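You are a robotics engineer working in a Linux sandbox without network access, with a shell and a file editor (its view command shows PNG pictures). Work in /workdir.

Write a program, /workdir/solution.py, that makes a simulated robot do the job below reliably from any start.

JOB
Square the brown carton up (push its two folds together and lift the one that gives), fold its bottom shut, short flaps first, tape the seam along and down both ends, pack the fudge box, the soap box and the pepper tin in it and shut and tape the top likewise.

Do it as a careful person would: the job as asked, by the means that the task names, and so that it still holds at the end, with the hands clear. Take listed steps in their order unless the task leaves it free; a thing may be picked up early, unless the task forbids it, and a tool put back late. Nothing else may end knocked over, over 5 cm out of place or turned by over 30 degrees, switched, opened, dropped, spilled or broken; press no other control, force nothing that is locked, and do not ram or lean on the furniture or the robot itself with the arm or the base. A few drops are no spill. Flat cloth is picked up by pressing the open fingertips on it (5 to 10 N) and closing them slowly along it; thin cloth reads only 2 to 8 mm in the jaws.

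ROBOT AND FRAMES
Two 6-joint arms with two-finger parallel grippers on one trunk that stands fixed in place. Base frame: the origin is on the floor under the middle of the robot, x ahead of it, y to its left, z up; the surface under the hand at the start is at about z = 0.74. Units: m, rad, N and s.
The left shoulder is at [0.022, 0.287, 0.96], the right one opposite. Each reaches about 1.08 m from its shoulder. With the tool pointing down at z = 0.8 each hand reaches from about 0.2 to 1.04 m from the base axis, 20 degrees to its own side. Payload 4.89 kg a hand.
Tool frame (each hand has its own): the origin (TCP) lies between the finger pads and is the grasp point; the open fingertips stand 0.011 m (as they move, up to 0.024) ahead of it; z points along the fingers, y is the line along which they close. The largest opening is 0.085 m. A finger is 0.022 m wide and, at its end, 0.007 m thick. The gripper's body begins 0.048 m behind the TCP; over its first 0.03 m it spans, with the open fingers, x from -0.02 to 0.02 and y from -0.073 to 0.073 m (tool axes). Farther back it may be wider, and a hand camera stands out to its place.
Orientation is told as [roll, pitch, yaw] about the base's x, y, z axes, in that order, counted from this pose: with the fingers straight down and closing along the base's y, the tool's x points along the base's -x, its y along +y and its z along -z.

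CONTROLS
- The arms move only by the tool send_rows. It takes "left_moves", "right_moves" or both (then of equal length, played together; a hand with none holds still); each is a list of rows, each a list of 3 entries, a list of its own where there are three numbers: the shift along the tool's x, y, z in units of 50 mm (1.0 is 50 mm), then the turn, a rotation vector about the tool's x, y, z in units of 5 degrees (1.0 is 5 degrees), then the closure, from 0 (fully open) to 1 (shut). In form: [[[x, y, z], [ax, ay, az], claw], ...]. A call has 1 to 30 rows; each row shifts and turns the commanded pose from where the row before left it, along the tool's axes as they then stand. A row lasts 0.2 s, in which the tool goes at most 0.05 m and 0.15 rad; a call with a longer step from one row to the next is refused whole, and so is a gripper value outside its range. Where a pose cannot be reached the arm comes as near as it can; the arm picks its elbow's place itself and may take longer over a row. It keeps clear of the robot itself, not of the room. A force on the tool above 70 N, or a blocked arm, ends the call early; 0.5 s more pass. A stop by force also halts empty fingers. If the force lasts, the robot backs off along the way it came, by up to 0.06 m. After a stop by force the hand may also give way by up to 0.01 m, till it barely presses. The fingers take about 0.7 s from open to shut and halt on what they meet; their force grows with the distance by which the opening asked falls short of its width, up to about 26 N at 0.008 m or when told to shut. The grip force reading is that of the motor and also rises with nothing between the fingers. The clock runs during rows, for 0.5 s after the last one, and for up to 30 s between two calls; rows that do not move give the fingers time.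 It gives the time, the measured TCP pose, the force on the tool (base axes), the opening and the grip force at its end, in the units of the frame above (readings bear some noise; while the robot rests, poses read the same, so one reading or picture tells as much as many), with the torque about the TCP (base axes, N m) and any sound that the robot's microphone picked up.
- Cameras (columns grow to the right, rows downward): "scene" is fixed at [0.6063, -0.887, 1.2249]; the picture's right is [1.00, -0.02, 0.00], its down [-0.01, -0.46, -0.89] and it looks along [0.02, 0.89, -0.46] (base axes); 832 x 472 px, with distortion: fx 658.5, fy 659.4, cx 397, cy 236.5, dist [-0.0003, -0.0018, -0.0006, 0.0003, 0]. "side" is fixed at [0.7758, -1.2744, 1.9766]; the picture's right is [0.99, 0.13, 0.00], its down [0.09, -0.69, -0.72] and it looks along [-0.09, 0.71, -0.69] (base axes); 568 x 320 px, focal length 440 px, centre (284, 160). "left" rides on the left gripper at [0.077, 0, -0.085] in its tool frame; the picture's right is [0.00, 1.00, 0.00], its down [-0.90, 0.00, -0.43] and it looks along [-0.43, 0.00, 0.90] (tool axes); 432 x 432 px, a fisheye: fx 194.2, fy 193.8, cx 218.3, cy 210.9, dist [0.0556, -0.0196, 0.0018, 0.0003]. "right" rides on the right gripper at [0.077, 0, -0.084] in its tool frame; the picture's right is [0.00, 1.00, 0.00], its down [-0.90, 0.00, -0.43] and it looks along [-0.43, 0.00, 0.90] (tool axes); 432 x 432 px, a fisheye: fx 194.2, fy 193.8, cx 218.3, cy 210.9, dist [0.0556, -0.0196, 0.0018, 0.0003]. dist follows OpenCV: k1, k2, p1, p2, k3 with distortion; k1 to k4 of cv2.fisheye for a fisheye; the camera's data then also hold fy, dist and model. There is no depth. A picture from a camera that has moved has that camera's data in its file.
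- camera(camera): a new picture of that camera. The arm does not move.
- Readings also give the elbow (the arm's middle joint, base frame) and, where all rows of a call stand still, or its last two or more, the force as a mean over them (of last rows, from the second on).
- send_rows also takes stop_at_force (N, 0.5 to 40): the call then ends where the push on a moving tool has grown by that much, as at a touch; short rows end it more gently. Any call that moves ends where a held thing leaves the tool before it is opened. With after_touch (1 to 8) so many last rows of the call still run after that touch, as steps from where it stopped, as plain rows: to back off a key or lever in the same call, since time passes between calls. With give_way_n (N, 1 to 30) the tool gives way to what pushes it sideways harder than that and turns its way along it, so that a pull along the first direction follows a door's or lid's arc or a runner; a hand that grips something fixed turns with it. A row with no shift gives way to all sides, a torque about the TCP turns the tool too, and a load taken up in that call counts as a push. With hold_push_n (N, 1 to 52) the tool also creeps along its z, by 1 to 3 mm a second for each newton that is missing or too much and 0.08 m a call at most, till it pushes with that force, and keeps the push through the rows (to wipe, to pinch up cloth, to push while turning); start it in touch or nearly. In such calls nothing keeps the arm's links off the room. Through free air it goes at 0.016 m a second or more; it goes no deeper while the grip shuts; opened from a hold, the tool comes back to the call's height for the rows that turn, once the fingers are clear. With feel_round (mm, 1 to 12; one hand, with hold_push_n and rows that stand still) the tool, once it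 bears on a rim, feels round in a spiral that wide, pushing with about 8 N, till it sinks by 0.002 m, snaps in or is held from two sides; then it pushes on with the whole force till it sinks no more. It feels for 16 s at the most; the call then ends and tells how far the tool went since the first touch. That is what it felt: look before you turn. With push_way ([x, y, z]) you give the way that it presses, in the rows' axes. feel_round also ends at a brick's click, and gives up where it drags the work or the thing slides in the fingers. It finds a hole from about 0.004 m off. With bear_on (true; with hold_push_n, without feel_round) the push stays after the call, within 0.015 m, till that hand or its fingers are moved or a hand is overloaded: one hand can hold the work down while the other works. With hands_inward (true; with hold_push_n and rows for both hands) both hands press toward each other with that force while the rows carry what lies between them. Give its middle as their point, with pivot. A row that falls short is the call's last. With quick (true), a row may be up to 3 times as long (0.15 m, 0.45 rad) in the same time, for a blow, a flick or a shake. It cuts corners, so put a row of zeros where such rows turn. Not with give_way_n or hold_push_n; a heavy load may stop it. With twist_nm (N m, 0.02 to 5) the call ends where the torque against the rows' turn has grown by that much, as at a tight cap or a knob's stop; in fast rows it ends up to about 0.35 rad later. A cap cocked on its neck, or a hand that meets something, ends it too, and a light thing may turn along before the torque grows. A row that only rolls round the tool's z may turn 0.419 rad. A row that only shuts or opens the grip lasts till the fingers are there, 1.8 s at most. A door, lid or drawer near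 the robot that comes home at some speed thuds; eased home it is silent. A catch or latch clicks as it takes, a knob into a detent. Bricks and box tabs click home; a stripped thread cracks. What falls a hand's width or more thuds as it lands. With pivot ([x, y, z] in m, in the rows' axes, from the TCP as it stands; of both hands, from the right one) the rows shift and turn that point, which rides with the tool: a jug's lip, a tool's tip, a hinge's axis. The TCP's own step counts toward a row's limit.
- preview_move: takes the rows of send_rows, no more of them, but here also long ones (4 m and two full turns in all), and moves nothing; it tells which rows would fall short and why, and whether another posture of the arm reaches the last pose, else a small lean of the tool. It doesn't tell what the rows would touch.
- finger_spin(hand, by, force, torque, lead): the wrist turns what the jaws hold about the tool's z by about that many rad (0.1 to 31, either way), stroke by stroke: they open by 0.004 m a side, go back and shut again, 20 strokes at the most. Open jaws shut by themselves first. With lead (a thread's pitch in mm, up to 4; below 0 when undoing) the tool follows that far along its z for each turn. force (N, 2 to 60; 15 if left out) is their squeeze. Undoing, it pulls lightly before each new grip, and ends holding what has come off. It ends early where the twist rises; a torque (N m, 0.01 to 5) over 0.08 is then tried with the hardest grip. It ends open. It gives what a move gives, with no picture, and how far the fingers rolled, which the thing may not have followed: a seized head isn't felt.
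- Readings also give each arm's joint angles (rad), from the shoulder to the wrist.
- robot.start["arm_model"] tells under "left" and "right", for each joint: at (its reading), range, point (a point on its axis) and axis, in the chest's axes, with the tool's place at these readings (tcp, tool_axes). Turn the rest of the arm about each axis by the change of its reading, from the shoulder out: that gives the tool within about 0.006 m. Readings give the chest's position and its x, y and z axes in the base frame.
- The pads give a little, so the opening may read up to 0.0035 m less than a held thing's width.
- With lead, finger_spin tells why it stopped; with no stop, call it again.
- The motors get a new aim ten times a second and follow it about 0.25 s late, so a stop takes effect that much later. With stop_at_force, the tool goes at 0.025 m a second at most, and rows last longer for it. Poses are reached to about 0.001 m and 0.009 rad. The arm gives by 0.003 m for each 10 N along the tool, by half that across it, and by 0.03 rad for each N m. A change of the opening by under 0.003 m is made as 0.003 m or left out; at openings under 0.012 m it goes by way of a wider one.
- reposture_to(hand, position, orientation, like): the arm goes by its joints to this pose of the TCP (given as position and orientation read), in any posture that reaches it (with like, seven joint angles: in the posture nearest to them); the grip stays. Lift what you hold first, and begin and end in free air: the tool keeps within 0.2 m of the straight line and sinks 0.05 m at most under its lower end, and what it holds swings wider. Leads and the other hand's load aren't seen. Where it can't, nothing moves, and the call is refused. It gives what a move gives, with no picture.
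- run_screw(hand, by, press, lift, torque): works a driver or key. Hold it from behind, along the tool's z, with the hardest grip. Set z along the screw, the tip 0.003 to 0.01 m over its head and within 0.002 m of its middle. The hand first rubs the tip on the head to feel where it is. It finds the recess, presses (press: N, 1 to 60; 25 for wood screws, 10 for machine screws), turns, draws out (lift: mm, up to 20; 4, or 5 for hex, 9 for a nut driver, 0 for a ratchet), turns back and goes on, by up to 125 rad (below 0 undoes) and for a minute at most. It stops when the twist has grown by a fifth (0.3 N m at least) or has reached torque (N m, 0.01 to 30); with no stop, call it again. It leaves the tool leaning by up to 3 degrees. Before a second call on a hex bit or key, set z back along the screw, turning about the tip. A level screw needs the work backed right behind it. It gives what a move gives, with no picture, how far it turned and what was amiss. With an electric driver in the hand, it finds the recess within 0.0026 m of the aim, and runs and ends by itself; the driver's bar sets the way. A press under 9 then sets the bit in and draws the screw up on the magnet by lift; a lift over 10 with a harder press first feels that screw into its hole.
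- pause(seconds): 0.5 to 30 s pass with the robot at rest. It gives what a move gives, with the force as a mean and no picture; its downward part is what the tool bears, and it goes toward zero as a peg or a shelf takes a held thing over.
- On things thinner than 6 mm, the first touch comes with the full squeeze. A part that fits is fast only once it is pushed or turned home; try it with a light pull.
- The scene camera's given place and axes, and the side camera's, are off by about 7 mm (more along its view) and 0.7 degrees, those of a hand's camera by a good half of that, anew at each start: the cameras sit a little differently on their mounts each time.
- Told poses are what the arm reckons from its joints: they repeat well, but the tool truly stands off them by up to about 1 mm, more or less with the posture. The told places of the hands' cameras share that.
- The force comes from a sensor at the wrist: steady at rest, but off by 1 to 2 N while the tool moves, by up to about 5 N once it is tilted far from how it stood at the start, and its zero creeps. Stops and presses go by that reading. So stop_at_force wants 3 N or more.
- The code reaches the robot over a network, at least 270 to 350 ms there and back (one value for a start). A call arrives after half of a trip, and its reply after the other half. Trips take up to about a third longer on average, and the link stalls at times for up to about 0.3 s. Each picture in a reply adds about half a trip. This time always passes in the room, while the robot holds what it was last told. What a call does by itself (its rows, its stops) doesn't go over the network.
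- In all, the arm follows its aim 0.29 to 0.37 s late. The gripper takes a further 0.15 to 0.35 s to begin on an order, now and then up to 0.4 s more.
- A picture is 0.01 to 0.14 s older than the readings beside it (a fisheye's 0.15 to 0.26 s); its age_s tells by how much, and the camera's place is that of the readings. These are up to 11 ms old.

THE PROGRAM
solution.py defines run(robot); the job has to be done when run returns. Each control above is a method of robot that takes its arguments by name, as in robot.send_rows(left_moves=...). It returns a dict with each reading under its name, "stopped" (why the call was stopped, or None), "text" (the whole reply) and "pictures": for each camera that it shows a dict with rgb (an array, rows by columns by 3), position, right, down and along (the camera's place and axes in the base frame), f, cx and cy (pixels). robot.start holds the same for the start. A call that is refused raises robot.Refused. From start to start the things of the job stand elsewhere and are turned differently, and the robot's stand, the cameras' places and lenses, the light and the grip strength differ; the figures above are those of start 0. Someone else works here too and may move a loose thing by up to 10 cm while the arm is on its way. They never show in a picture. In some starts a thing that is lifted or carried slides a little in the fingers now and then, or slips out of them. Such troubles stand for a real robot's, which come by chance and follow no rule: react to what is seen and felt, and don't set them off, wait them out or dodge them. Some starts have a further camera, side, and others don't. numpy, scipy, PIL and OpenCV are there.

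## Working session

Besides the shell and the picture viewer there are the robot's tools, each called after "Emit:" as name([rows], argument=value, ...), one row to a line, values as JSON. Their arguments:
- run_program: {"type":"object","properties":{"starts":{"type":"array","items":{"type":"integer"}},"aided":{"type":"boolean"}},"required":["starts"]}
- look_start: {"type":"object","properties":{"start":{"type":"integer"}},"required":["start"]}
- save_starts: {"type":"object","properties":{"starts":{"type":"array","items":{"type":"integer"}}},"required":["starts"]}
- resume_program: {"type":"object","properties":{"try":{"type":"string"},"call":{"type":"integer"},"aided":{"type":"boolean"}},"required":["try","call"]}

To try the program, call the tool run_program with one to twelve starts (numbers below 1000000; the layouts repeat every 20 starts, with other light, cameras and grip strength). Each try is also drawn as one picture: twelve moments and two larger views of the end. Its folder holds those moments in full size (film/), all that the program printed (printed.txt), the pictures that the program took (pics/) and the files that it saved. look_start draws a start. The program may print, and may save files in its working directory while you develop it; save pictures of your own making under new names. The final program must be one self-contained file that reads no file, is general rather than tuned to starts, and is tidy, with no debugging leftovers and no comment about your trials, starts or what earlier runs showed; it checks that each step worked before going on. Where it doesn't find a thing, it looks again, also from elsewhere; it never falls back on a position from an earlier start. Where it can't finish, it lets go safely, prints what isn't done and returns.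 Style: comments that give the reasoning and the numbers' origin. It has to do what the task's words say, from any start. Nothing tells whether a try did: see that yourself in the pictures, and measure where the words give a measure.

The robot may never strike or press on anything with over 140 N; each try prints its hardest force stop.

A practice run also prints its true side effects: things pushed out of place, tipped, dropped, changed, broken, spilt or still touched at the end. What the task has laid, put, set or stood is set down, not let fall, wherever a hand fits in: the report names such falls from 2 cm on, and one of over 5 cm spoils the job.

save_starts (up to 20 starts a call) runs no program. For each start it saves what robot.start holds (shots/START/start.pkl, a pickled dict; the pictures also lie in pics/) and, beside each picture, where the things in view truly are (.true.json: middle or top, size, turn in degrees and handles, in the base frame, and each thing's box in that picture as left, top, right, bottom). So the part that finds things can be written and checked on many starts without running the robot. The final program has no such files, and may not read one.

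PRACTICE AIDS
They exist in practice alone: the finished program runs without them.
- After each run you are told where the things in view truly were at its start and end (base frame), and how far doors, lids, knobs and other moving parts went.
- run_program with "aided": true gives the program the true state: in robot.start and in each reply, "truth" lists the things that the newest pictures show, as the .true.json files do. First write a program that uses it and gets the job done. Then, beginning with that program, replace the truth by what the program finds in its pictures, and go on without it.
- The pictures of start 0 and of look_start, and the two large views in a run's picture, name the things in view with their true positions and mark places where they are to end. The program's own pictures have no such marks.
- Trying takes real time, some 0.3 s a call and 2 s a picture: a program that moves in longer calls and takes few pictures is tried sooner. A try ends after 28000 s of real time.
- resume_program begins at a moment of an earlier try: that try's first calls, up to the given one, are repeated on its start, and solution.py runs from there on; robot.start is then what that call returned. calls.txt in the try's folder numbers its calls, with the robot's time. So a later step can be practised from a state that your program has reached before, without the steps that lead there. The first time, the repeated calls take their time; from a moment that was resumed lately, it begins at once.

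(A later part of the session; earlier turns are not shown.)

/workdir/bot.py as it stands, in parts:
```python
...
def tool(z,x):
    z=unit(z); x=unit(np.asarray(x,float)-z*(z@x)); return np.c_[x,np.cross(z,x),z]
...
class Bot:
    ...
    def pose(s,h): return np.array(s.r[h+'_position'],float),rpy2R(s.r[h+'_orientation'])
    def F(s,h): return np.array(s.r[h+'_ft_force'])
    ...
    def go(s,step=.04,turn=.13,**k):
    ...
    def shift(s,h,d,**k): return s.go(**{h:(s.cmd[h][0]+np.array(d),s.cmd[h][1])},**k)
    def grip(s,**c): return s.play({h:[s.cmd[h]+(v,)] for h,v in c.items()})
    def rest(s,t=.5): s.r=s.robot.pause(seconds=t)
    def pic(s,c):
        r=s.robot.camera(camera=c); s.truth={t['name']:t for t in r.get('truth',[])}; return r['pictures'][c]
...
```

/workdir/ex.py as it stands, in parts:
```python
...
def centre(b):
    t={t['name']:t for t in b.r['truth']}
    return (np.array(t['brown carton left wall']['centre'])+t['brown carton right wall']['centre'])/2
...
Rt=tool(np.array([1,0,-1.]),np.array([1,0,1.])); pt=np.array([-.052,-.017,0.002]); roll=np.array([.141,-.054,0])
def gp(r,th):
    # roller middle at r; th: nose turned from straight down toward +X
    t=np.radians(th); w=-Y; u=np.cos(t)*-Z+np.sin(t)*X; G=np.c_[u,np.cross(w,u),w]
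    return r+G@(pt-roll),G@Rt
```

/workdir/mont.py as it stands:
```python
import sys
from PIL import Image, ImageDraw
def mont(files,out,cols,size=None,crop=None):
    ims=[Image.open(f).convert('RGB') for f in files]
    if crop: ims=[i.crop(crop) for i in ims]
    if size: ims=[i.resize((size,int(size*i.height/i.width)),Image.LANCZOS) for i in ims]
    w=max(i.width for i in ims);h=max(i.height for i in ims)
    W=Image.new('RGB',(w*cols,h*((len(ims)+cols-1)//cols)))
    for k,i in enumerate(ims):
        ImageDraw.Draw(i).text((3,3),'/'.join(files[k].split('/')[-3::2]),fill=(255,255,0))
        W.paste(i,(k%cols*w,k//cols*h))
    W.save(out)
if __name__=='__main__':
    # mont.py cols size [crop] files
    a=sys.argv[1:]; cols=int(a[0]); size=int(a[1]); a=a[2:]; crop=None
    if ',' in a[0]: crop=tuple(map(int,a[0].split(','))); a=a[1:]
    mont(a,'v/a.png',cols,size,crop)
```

View /workdir/v/a.png

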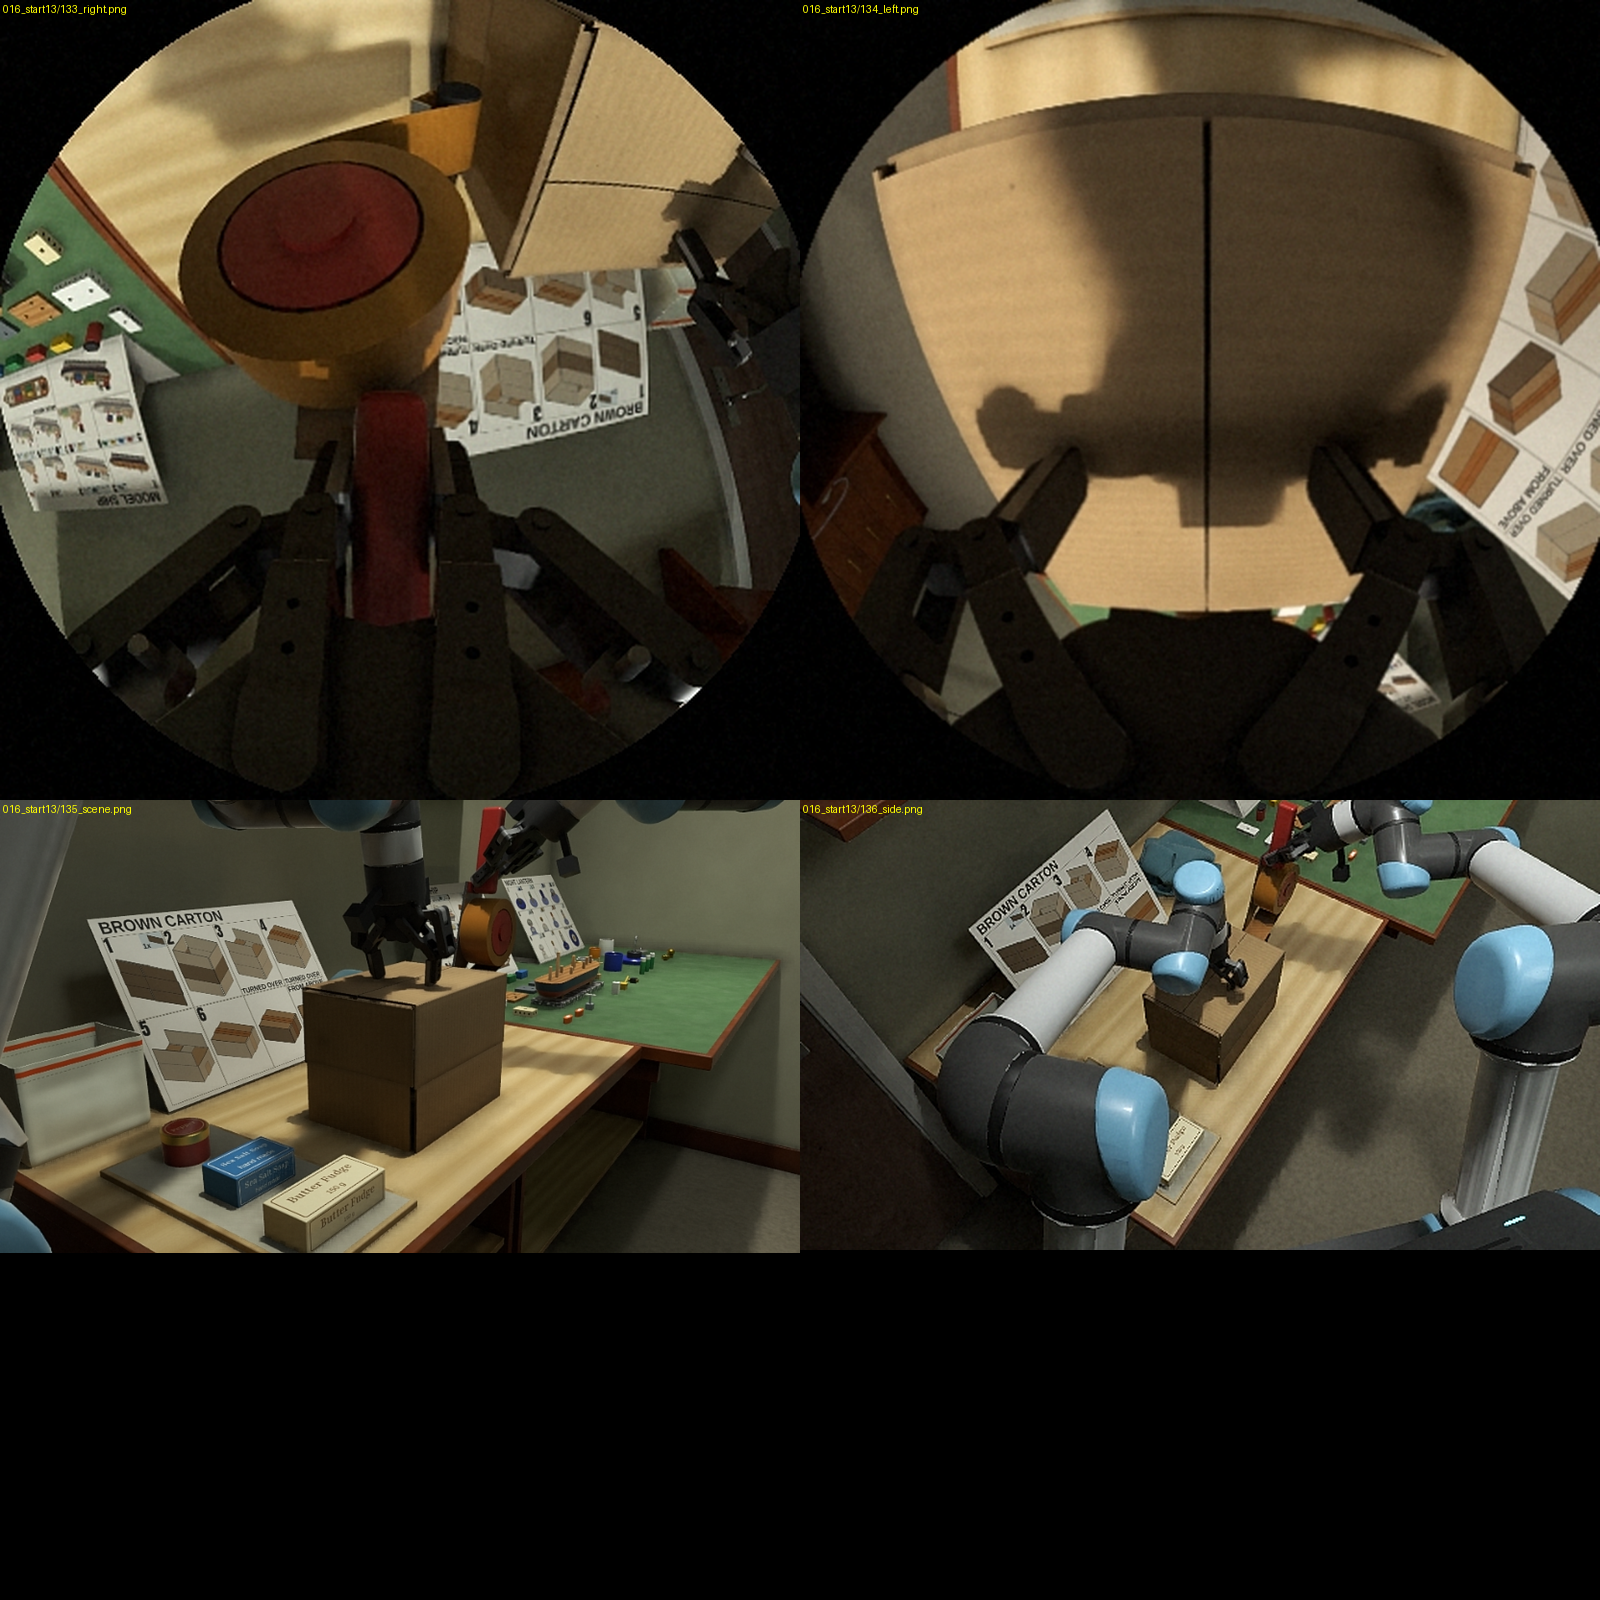

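```bash
cd /workdir; cat >> ex.py <<'E'
def rs(b,C,tag=''):
    T=np.array([X,Y,Z]); p,R=b.pose('right'); G=R@Rt.T; r=p+G@(roll-pt); pc,Rc=b.cmd['right']; rc=pc+Rc@Rt.T@(roll-pt)
    t={t['name']:t for t in b.r['truth']}; c=t.get('brown carton',{})
    ang=[round(v['now']) for k,v in t.items() if 'flap' in k and k.split()[2] in('front','back')]
    print(tag,'%.0f'%b.r['clock'],'rc',(T@(rc-C)*1e3).round(0),'r',(T@(r-C)*1e3).round(0),'FR',(T@b.F('right')+[0,0,5.7]).round(1),'FL',(T@b.F('left')).round(1),c.get('centre'),c.get('yaw'),c.get('tilt'),ang)
E
cat > solution.py <<'E'
import sys; sys.path.insert(0,'/workdir')
from ex import *
def run(robot):
    b=Bot(robot); b.claw['left']=0
    b.cmd['left']=(b.cmd['left'][0]-.0054*Z,b.cmd['left'][1])
    b.pic('side'); b.rest(); C=centre(b); rs(b,C)
    b.shift('left',-.002*Z,step=.002); rs(b,C)
    x=.14
    while x>.118:
        b.go(right=gp(C+x*X,-10),step=.003); rs(b,C,'press')
        if b.F('right')@X>6.5: break
        x-=.003
    b.pic('right')
    pre=.1355-x
    for z in (.012,.024,.036,.047):
        b.go(right=gp(C+x*X+z*Z,-10),step=.003); rs(b,C,'up')
    b.pic('right')
    for a in (20,40,60,75,90):
        t=np.radians(a); pr=np.interp(a,[0,90],[pre,.004])
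        b.go(right=gp(C+np.interp(a,[0,90],[.1235,.12])*X+np.interp(a,[0,90],[.047,.0525])*Z+(.012-pr)*(np.cos(t)*X+np.sin(t)*Z),-10),step=.002); rs(b,C,'corner')
    b.pic('right')
    for k in range(4):
        b.shift('right',-.015*X,step=.004); rs(b,C,'top')
    b.pic('right'); b.pic('side'); b.pic('scene')
E
```

```text
(no output)
```

Emit:
resume_program(try="016_start13", call=99, aided=true)

```text
start 13: the program ran to its end; ended at 279 s after 29 calls; force stops 0; side effects: carton back bottom is still touched; carton front bottom is still touched; tape gun is still touched; picture: runs/017_start13/film.png
truly, at the start (base frame, m): brown carton middle [0.633, -0.018, 0.742], turned -45.0 degrees; fudge box middle [0.385, 0.103, 0.767], turned -45.0 degrees; brown carton inside top [0.601, -0.049, 0.828], turned -45.0 degrees; soap box middle [0.463, 0.18, 0.766], turned -45.0 degrees; pepper tin middle [0.541, 0.258, 0.768], turned -45.0 degrees; brown carton back bottom flap middle [0.687, -0.204, 0.752], turned to 0.0 degrees (shut 90.0, open 0.0); brown carton right bottom flap middle [0.714, -0.226, 0.745], turned to -0.0 degrees (shut 90.0, open 0.0); brown carton back wall middle [0.753, -0.138, 0.752], turned to 178.0 degrees (shut 90.0, open 0.0); open gear bag middle [0.654, 0.421, 0.794]; brown carton back top flap middle [0.819, -0.071, 0.752], turned to 0.0 degrees (shut 90.0, open 0.0); brown carton front bottom flap middle [0.567, -0.084, 0.742], turned to 0.0 degrees (shut 90.0, open 0.0); narrow board middle [0.463, 0.18, 0.744], turned -45.0 degrees; brown carton left bottom flap middle [0.544, -0.056, 0.749], turned to 0.0 degrees (shut 90.0, open 0.0); red tape gun middle [0.936, -0.301, 0.769], turned 45.0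 degrees; brown carton left wall middle [0.608, 0.007, 0.749], turned to 2.0 degrees (shut 90.0, open 0.0); brown carton front top flap middle [0.699, 0.049, 0.742], turned to 0.0 degrees (shut 90.0, open 0.0)
truly, at the end (base frame, m): brown carton middle [0.602, -0.098, 0.876], turned -45.0 degrees; fudge box middle [0.385, 0.103, 0.767], turned -45.0 degrees; brown carton inside top [0.663, -0.036, 0.921], turned -45.0 degrees; soap box middle [0.463, 0.18, 0.766], turned -45.0 degrees; pepper tin middle [0.541, 0.258, 0.768], turned -45.0 degrees; brown carton front bottom flap middle [0.632, -0.067, 0.927], turned to 90.4 degrees (shut 90.0, open 0.0); brown carton back bottom flap middle [0.693, -0.005, 0.927], turned to 90.5 degrees (shut 90.0, open 0.0); brown carton left bottom flap middle [0.607, 0.02, 0.921], turned to 92.9 degrees (shut 90.0, open 0.0); red tape gun middle [0.778, -0.146, 1.082], turned -55.0 degrees; brown carton right bottom flap middle [0.719, -0.092, 0.921], turned to 92.9 degrees (shut 90.0, open 0.0); brown carton back wall middle [0.724, 0.026, 0.876], turned to 89.8 degrees (shut 90.0, open 0.0); brown carton left wall middle [0.577, 0.05, 0.876], turned to 90.2 degrees (shut 90.0, open 0.0); brown carton right wall middle [0.749, -0.122, 0.876], turned to 90.2 degrees (shut 90.0, open 0.0); brown carton front top flap middle [0.603, -0.097, 0.783], turned to 1.4 degrees (shut 90.0, open 0.0); brown carton left top flap middle [0.577, 0.05, 0.786], turned to -0.0 degrees (shut 90.0, open 0.0); brown carton right top flap middle [0.749, -0.122, 0.786], turned to -0.0 degrees (shut 90.0, open 0.0)
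truly, parts that move: brown carton back bottom flap turns from 90 (shut) to 0 (open) degrees: 0 at the start, 0 to 90.5 on the way, 90.5 at the end; brown carton right bottom flap turns from 90 (shut) to 0 (open) degrees: -0 at the start, -0 to 92.9 on the way, 92.9 at the end; brown carton back wall turns from 90 (shut) to 0 (open) degrees: 178 at the start, 89.8 to 178 on the way, 89.8 at the end; brown carton back top flap turns from 90 (shut) to 0 (open) degrees: 0 at the start, 0 to 0 on the way, 0 at the end; brown carton front bottom flap turns from 90 (shut) to 0 (open) degrees: 0 at the start, 0 to 90.4 on the way, 90.4 at the end; brown carton left bottom flap turns from 90 (shut) to 0 (open) degrees: 0 at the start, 0 to 92.9 on the way, 92.9 at the end; brown carton left wall turns from 90 (shut) to 0 (open) degrees: 2 at the start, 2 to 90.2 on the way, 90.2 at the end; brown carton front top flap turns from 90 (shut) to 0 (open) degrees: 0 at the start, 0 to 1.4 on the way, 1.4 at the end
-0.097, 0.876] -45.0 90 [90, 90, 0]
press 249 rc [134.   0.   0.] r [134.   1.  -1.] FR [ 2.2 -1.1  0. ] FL [ 0.6  0.6 16.1] [0.604, -0.097, 0.876] -45.0 90 [90, 90, 0]
press 251 rc [131.  -0.   0.] r [131.   0.  -1.] FR [ 1.6 -1.3 -0.7] FL [ 0.6  0.6 16.1] [0.604, -0.097, 0.876] -45.0 90 [90, 90, 0]
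press 252 rc [128.   0.   0.] r [131.   1.  -1.] FR [ 4.2 -1.1 -0.3] FL [ 0.2  0.8 16.4] [0.604, -0.097, 0.876] -45.0 90 [90, 90, 0]
press 253 rc [125.   0.   0.] r [130.   0.  -2.] FR [ 5.6 -1.1  0. ] FL [ 0.1  0.4 16.6] [0.604, -0.097, 0.876] -45.0 90 [90, 90, 0]
press 254 rc [122.  -0.   0.] r [130.   0.  -2.] FR [ 7.5 -1.3  0.1] FL [-0.1  0.4 16.2] [0.604, -0.097, 0.876] -45.0 90 [90, 90, 0]
  ! 256.9 ['heard: rip']
up 257 rc [122.  -0.  12.] r [130.   0.  10.] FR [ 7.1 -1.3 -1.3] FL [-0.6  0.6 16.5] [0.604, -0.097, 0.876] -45.0 90 [90, 90, 0]
  ! 258.9 ['heard: rip']
up 259 rc [122.  -0.  24.] r [130.   0.  22.] FR [ 6.4 -1.2 -1. ] FL [-0.6  0.4 16.3] [0.604, -0.097, 0.876] -45.0 90 [90, 90, 0]
  ! 260.9 ['heard: rip']
up 261 rc [122.  -0.  36.] r [130.  -0.  35.] FR [ 6.6 -1.5 -1.2] FL [-0.4  0.4 16.3] [0.604, -0.097, 0.876] -45.0 90 [90, 90, 0]
up 263 rc [122.  -0.  47.] r [130.  -0.  46.] FR [ 6.2 -0.7 -0.8] FL [-0.4  0.3 16.9] [0.604, -0.097, 0.876] -45.0 90 [90, 90, 0]
corner 264 rc [123.   0.  48.] r [130.  -0.  47.] FR [ 6.1 -1.1 -1.1] FL [-0.4  0.1 16.3] [0.604, -0.097, 0.876] -45.0 90 [90, 90, 0]
corner 266 rc [124.   0.  51.] r [129.   0.  51.] FR [ 5.2 -1.2 -0.6] FL [-0.4  0.4 16.8] [0.604, -0.097, 0.876] -45.0 90 [90, 90, 0]
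corner 267 rc [124.   0.  55.] r [128.   0.  55.] FR [ 4.2 -1.4  0.6] FL [-0.2  0.2 16.2] [0.604, -0.097, 0.876] -45.0 90 [90, 90, 0]
  ! 268.4 ['heard: rip']
corner 268 rc [122.   0.  58.] r [125.   0.  59.] FR [ 4.1 -1.3  2.6] FL [-0.4  0.2 16.3] [0.604, -0.097, 0.876] -45.0 90 [90, 90, 0]
corner 270 rc [120.   0.  60.] r [121.   0.  61.] FR [ 3.4 -0.8  2.1] FL [-0.5  0.6 16.6] [0.604, -0.097, 0.876] -45.0 90 [90, 90, 0]
top 272 rc [105.  -0.  60.] r [119.   1.  61.] FR [12.5 -0.9  8.3] FL [-0.7  0.1 16.2] [0.604, -0.097, 0.876] -45.0 90 [90, 90, 0]
top 274 rc [90. -0. 60.] r [111.   5.  63.] FR [16.8  1.3 13.3] FL [-2.5 -1.3 16.5] [0.603, -0.097, 0.876] -45.0 90 [90, 90, 1]
top 276 rc [75. -0. 60.] r [97.  6. 65.] FR [16.6  1.6 16.6] FL [-3.  -1.7 16.5] [0.602, -0.098, 0.876] -45.0 90 [90, 90, 1]
top 277 rc [60. -0. 60.] r [82.  7. 66.] FR [16.7  2.3 18.8] FL [-2.5 -2.8 16.4] [0.602, -0.098, 0.876] -45.0 90 [90, 90, 1]
```

```bash
cd /workdir; tail -26 runs/017_start13/calls.txt | tr '\n' ';'; ls runs/017_start13/pics/*right.png; python mont.py 2 760 170,0,390,170 $(ls runs/017_start13/pics/*right.png | tail -4)
```

```text
103 247.0 s send_rows;104 248.2 s send_rows;105 249.4 s send_rows;106 250.8 s send_rows;107 251.9 s send_rows;108 253.1 s send_rows;109 254.5 s send_rows;110 254.8 s camera;111 256.9 s send_rows;112 258.9 s send_rows;113 260.9 s send_rows;114 262.6 s send_rows;115 262.9 s camera;116 264.3 s send_rows;117 265.7 s send_rows;118 267.0 s send_rows;119 268.4 s send_rows;120 269.8 s send_rows;121 270.1 s camera;122 272.0 s send_rows;123 273.8 s send_rows;124 275.6 s send_rows;125 277.3 s send_rows;126 277.6 s camera;127 278.1 s camera;128 278.6 s camera;runs/017_start13/pics/145_right.png
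runs/017_start13/pics/151_right.png
runs/017_start13/pics/157_right.png
runs/017_start13/pics/163_right.png
```

View /workdir/v/a.png

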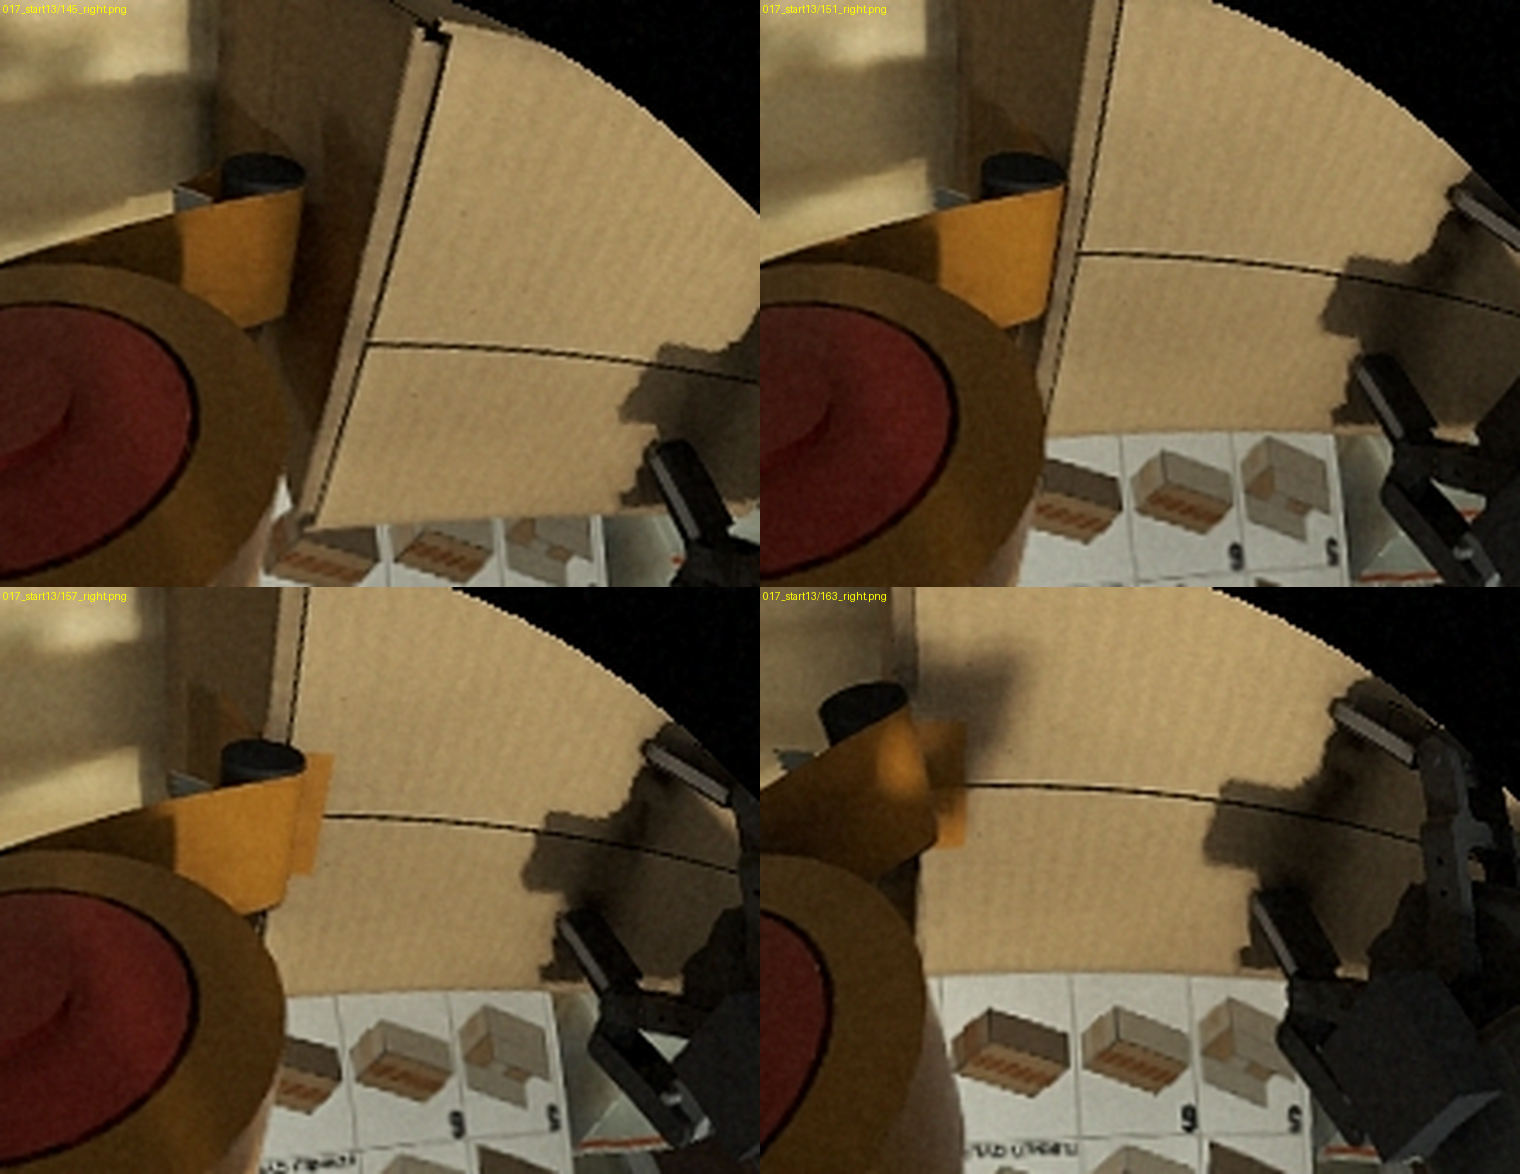

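```bash
cd /workdir
cat > solution.py <<'E'
import sys; sys.path.insert(0,'/workdir')
from ex import *
import ex as E
def run(robot):
    b=Bot(robot); b.claw['left']=0
    C=np.array([0.6645,-0.0355,0.876])
    b.cmd['left']=(b.cmd['left'][0]-.006*Z,b.cmd['left'][1])
    b.cmd['right']=gp(C+.122*X+.047*Z,-10)
    b.pic('side'); b.rest(); rs(b,C)
    def to(x,z,th=-10,step=.003,tag=''): b.go(right=gp(C+x*X+z*Z,th),step=step,turn=.04); rs(b,C,tag)
    for x,z in ((.122,.054),(.120,.059),(.117,.062),(.113,.063),(.107,.063)): to(x,z,tag='corner')
    z=.063
    def reg(f=8):
        nonlocal z
        z+=np.clip((b.F('right')[2]+5.7-f)*.0004,-.002,.002)
    for x in (.10,.09,.075,.06): reg(); to(x,z,step=.004,tag='top')
    b.pic('right')
    b.shift('left',.03*Z,step=.006); rs(b,C,'left up'); b.pic('left')
    R=tool(-Z*np.cos(.17)-Y*np.sin(.17),Y); p=C+.0*X+.068*Y+(.0525+.013)*Z
    b.go(left=[(b.cmd['left'][0]+.05*Y-.02*X,tool(-Z,Y-X)),(p+.02*Z,R)]); b.go(left=(p,R),step=.005); rs(b,C,'left')
    for k in range(6):
        if b.F('left')[2]>18: break
        b.shift('left',-.002*Z); rs(b,C,'left')
    for x,th in ((.03,-5),(0,5),(-.03,18),(-.06,31),(-.09,44),(-.11,55)): reg(); to(x,z,th,step=.005,tag='top')
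    b.pic('right'); b.pic('side'); b.pic('scene')
E
```

```text
(no output)
```

Emit:
resume_program(try="017_start13", call=114, aided=true)

```text
start 13: the program ran to its end; ended at 315 s after 31 calls; force stops 0; side effects: carton back bottom is still touched; tape gun is still touched; picture: runs/018_start13/film.png
truly, at the start (base frame, m): brown carton middle [0.633, -0.018, 0.742], turned -45.0 degrees; fudge box middle [0.385, 0.103, 0.767], turned -45.0 degrees; brown carton inside top [0.601, -0.049, 0.828], turned -45.0 degrees; soap box middle [0.463, 0.18, 0.766], turned -45.0 degrees; pepper tin middle [0.541, 0.258, 0.768], turned -45.0 degrees; brown carton back bottom flap middle [0.687, -0.204, 0.752], turned to 0.0 degrees (shut 90.0, open 0.0); brown carton right bottom flap middle [0.714, -0.226, 0.745], turned to -0.0 degrees (shut 90.0, open 0.0); brown carton back wall middle [0.753, -0.138, 0.752], turned to 178.0 degrees (shut 90.0, open 0.0); open gear bag middle [0.654, 0.421, 0.794]; brown carton back top flap middle [0.819, -0.071, 0.752], turned to 0.0 degrees (shut 90.0, open 0.0); brown carton front bottom flap middle [0.567, -0.084, 0.742], turned to 0.0 degrees (shut 90.0, open 0.0); narrow board middle [0.463, 0.18, 0.744], turned -45.0 degrees; brown carton left bottom flap middle [0.544, -0.056, 0.749], turned to 0.0 degrees (shut 90.0, open 0.0); red tape gun middle [0.936, -0.301, 0.769], turned 45.0 degrees; brown carton left wall middle [0.608, 0.007, 0.749], turned to 2.0 degrees (shut 90.0, open 0.0); brown carton front top flap middle [0.699, 0.049, 0.742], turned to 0.0 degrees (shut 90.0, open 0.0)
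truly, at the end (base frame, m): brown carton middle [0.604, -0.097, 0.876], turned -45.0 degrees; fudge box middle [0.385, 0.103, 0.767], turned -45.0 degrees; brown carton inside top [0.665, -0.036, 0.921], turned -45.0 degrees; soap box middle [0.463, 0.18, 0.766], turned -45.0 degrees; pepper tin middle [0.541, 0.258, 0.768], turned -45.0 degrees; brown carton back bottom flap middle [0.696, -0.005, 0.927], turned to 90.4 degrees (shut 90.0, open 0.0); brown carton back wall middle [0.726, 0.026, 0.876], turned to 90.2 degrees (shut 90.0, open 0.0); red tape gun middle [0.559, 0.072, 1.077], turned -43.0 degrees; brown carton left bottom flap middle [0.609, 0.02, 0.921], turned to 92.3 degrees (shut 90.0, open 0.0); brown carton right bottom flap middle [0.721, -0.091, 0.921], turned to 92.7 degrees (shut 90.0, open 0.0); brown carton front bottom flap middle [0.634, -0.066, 0.927], turned to 90.4 degrees (shut 90.0, open 0.0); brown carton left wall middle [0.578, 0.05, 0.876], turned to 89.8 degrees (shut 90.0, open 0.0); brown carton left top flap middle [0.578, 0.05, 0.786], turned to -0.0 degrees (shut 90.0, open 0.0); brown carton right top flap middle [0.751, -0.121, 0.786], turned to -0.0 degrees (shut 90.0, open 0.0); brown carton front top flap middle [0.604, -0.097, 0.783], turned to 0.5 degrees (shut 90.0, open 0.0); carton leaflet middle [0.908, 0.223, 0.873], turned -45.0 degrees
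truly, parts that move: brown carton back bottom flap turns from 90 (shut) to 0 (open) degrees: 0 at the start, 0 to 90.4 on the way, 90.4 at the end; brown carton right bottom flap turns from 90 (shut) to 0 (open) degrees: -0 at the start, -0 to 92.7 on the way, 92.7 at the end; brown carton back wall turns from 90 (shut) to 0 (open) degrees: 178 at the start, 90.1 to 178 on the way, 90.2 at the end; brown carton back top flap turns from 90 (shut) to 0 (open) degrees: 0 at the start, 0 to 0 on the way, 0 at the end; brown carton front bottom flap turns from 90 (shut) to 0 (open) degrees: 0 at the start, 0 to 90.4 on the way, 90.4 at the end; brown carton left bottom flap turns from 90 (shut) to 0 (open) degrees: 0 at the start, 0 to 92.6 on the way, 92.3 at the end; brown carton left wall turns from 90 (shut) to 0 (open) degrees: 2 at the start, 2 to 89.9 on the way, 89.8 at the end; brown carton front top flap turns from 90 (shut) to 0 (open) degrees: 0 at the start, 0 to 0.5 on the way, 0.5 at the end
2 ['heard: rip']
top 276 rc [75. -0. 62.] r [74.  1. 65.] FR [ 2.8 -0.9  7.1] FL [ 0.1  0.5 15.9] [0.604, -0.097, 0.876] -45.0 90 [90, 90, 0]
top 278 rc [60. -0. 62.] r [59.  0. 65.] FR [ 2.9 -1.5  8.4] FL [ 0.5  0.5 15.7] [0.604, -0.097, 0.876] -45.0 90 [90, 90, 0]
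  ! 280.6 ['stopped in row 5 (left hand): the held thing left the tool; the commanded pose is now the measured one']
left up 281 rc [60. -0. 62.] r [58.  0. 65.] FR [ 2.1 -1.7  2.1] FL [ 0.3 -0.4 -0.2] [0.604, -0.097, 0.876] -45.0 90 [90, 90, 0]
left 287 rc [60. -0. 62.] r [59.  1. 65.] FR [ 1.8 -1.8  0.4] FL [-0.8  0.1  0.3] [0.604, -0.097, 0.876] -45.0 90 [90, 90, 0]
left 288 rc [60. -0. 62.] r [59.  1. 65.] FR [ 1.3 -1.3  0.2] FL [-0.4  0.4  2.4] [0.604, -0.097, 0.876] -45.0 90 [90, 90, 0]
left 289 rc [60. -0. 62.] r [59.  1. 65.] FR [ 1.4 -1.4 -0.1] FL [-1.3 -0.6  6.4] [0.604, -0.097, 0.876] -45.0 90 [90, 90, 0]
left 290 rc [60. -0. 62.] r [59.  1. 65.] FR [ 1.6 -1.8 -0.3] FL [-1.3 -0.6 10.4] [0.604, -0.097, 0.876] -45.0 90 [90, 90, 0]
left 292 rc [60. -0. 62.] r [59.  1. 65.] FR [ 1.8 -1.5  0.1] FL [-3.7  0.4 14.4] [0.604, -0.097, 0.876] -45.0 90 [90, 90, 0]
left 293 rc [60. -0. 62.] r [59.  1. 65.] FR [ 1.7 -1.4 -0.4] FL [-4.2  0.  16.1] [0.604, -0.097, 0.876] -45.0 90 [90, 90, 0]
left 294 rc [60. -0. 62.] r [59.  1. 65.] FR [ 1.6 -1.4 -0.1] FL [-4.6 -0.1 20.1] [0.604, -0.097, 0.876] -45.0 90 [90, 90, 0]
  ! 296.9 ['heard: rip']
top 297 rc [30. -0. 60.] r [29.  0. 65.] FR [ 2.4 -0.6  4.9] FL [-4.   0.4 20. ] [0.604, -0.097, 0.876] -45.0 90 [90, 90, 0]
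  ! 300.5 ['heard: rip']
top 300 rc [-0.  0. 59.] r [-2. -0. 64.] FR [ 2.3 -0.7  6.8] FL [-4.   0.5 19.8] [0.604, -0.097, 0.876] -45.0 90 [90, 90, 0]
  ! 304.5 ['heard: rip, rip']
top 304 rc [-30.   0.  58.] r [-31.  -0.  63.] FR [ 2.1 -1.1  5.5] FL [-3.9  0.2 19.8] [0.604, -0.097, 0.876] -45.0 90 [90, 90, 0]
  ! 308.5 ['the left forearm leant on something, up to 17 N', 'heard: rip']
top 308 rc [-60.   0.  57.] r [-62.  -0.  63.] FR [ 0.8 -0.8  4.8] FL [-2.3  0.8 19.9] [0.604, -0.097, 0.876] -45.0 90 [90, 90, 0]
  ! 312.4 ['heard: rip, rip']
top 312 rc [-90.   0.  56.] r [-90.  -0.  62.] FR [ 2.2 -1.5  4.9] FL [-2.5  0.8 19.8] [0.604, -0.097, 0.876] -45.0 90 [90, 90, 0]
  ! 313.8 ['right hand out of reach, approached as far as the arm can: row 2 (row 2: the arm would meet the other arm; short by 0.005 m and 0.']
top 314 rc [-91.   0.  62.] r [-91.   0.  62.] FR [ 1.9 -1.2  4.6] FL [-2.6  0.6 19.5] [0.604, -0.097, 0.876] -45.0 90 [90, 90, 0]
```

```bash
cd /workdir; cut -c1-130 runs/018_start13/printed.txt | head -14; tail -32 runs/018_start13/calls.txt | tr '\n' ';'; python mont.py 3 600 $(ls runs/018_start13/pics/*.png | tail -5)
```

```text
 264 rc [122.  -0.  47.] r [131.   0.  46.] FR [ 6.2 -0.9 -1. ] FL [-0.4  0.5 16.5] [0.604, -0.097, 0.876] -45.0 90 [90, 90, 0]
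corner 266 rc [122.  -0.  54.] r [130.   1.  54.] FR [ 6.4 -0.8  1. ] FL [-0.4  0.4 16.2] [0.604, -0.097, 0.876] -45.0 90 [90, 90,
  ! 267.4 ['heard: rip']
corner 267 rc [120.   0.  59.] r [124.   1.  60.] FR [ 4.  -1.1  2.5] FL [ 0.1  0.7 16.2] [0.604, -0.097, 0.876] -45.0 90 [90, 90,
corner 269 rc [117.  -0.  62.] r [121.   1.  62.] FR [ 4.1 -1.6  1.5] FL [-0.1  0.4 16.1] [0.604, -0.097, 0.876] -45.0 90 [90, 90,
corner 270 rc [113.  -0.  63.] r [116.   1.  65.] FR [ 4.8 -0.7  4.8] FL [-0.1  0.2 16.3] [0.604, -0.097, 0.876] -45.0 90 [90, 90,
corner 272 rc [107.   0.  63.] r [106.   0.  65.] FR [ 2.7 -1.3  6.5] FL [ 0.2  0.4 16.5] [0.604, -0.097, 0.876] -45.0 90 [90, 90,
top 273 rc [100.  -0.  62.] r [99.  0. 65.] FR [ 2.9 -1.2  6.4] FL [ 0.4  0.6 16.1] [0.604, -0.097, 0.876] -45.0 90 [90, 90, 0]
  ! 274.5 ['heard: rip']
top 274 rc [90. -0. 62.] r [89.  0. 65.] FR [ 3.  -0.9  9.1] FL [ 0.4  0.4 16.2] [0.604, -0.097, 0.876] -45.0 90 [90, 90, 0]
  ! 276.2 ['heard: rip']
top 276 rc [75. -0. 62.] r [74.  1. 65.] FR [ 2.8 -0.9  7.1] FL [ 0.1  0.5 15.9] [0.604, -0.097, 0.876] -45.0 90 [90, 90, 0]
top 278 rc [60. -0. 62.] r [59.  0. 65.] FR [ 2.9 -1.5  8.4] FL [ 0.5  0.5 15.7] [0.604, -0.097, 0.876] -45.0 90 [90, 90, 0]
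  ! 280.6 ['stopped in row 5 (left hand): the held thing left the tool; the commanded pose is now the measured one']
114 262.6 s send_rows;115 262.9 s camera;116 264.4 s pause;117 266.0 s send_rows;118 267.4 s send_rows;119 268.7 s send_rows;120 270.1 s send_rows;121 271.5 s send_rows;122 272.9 s send_rows;123 274.5 s send_rows;124 276.2 s send_rows;125 278.0 s send_rows;126 278.3 s camera;127 280.6 s send_rows;128 280.9 s camera;129 284.9 s send_rows;130 286.9 s send_rows;131 288.0 s send_rows;132 289.2 s send_rows;133 290.4 s send_rows;134 291.6 s send_rows;135 292.8 s send_rows;136 293.9 s send_rows;137 296.9 s send_rows;138 300.5 s send_rows;139 304.5 s send_rows;140 308.5 s send_rows;141 312.4 s send_rows;142 313.8 s send_rows;143 314.1 s camera;144 314.6 s camera;145 315.1 s camera;
```

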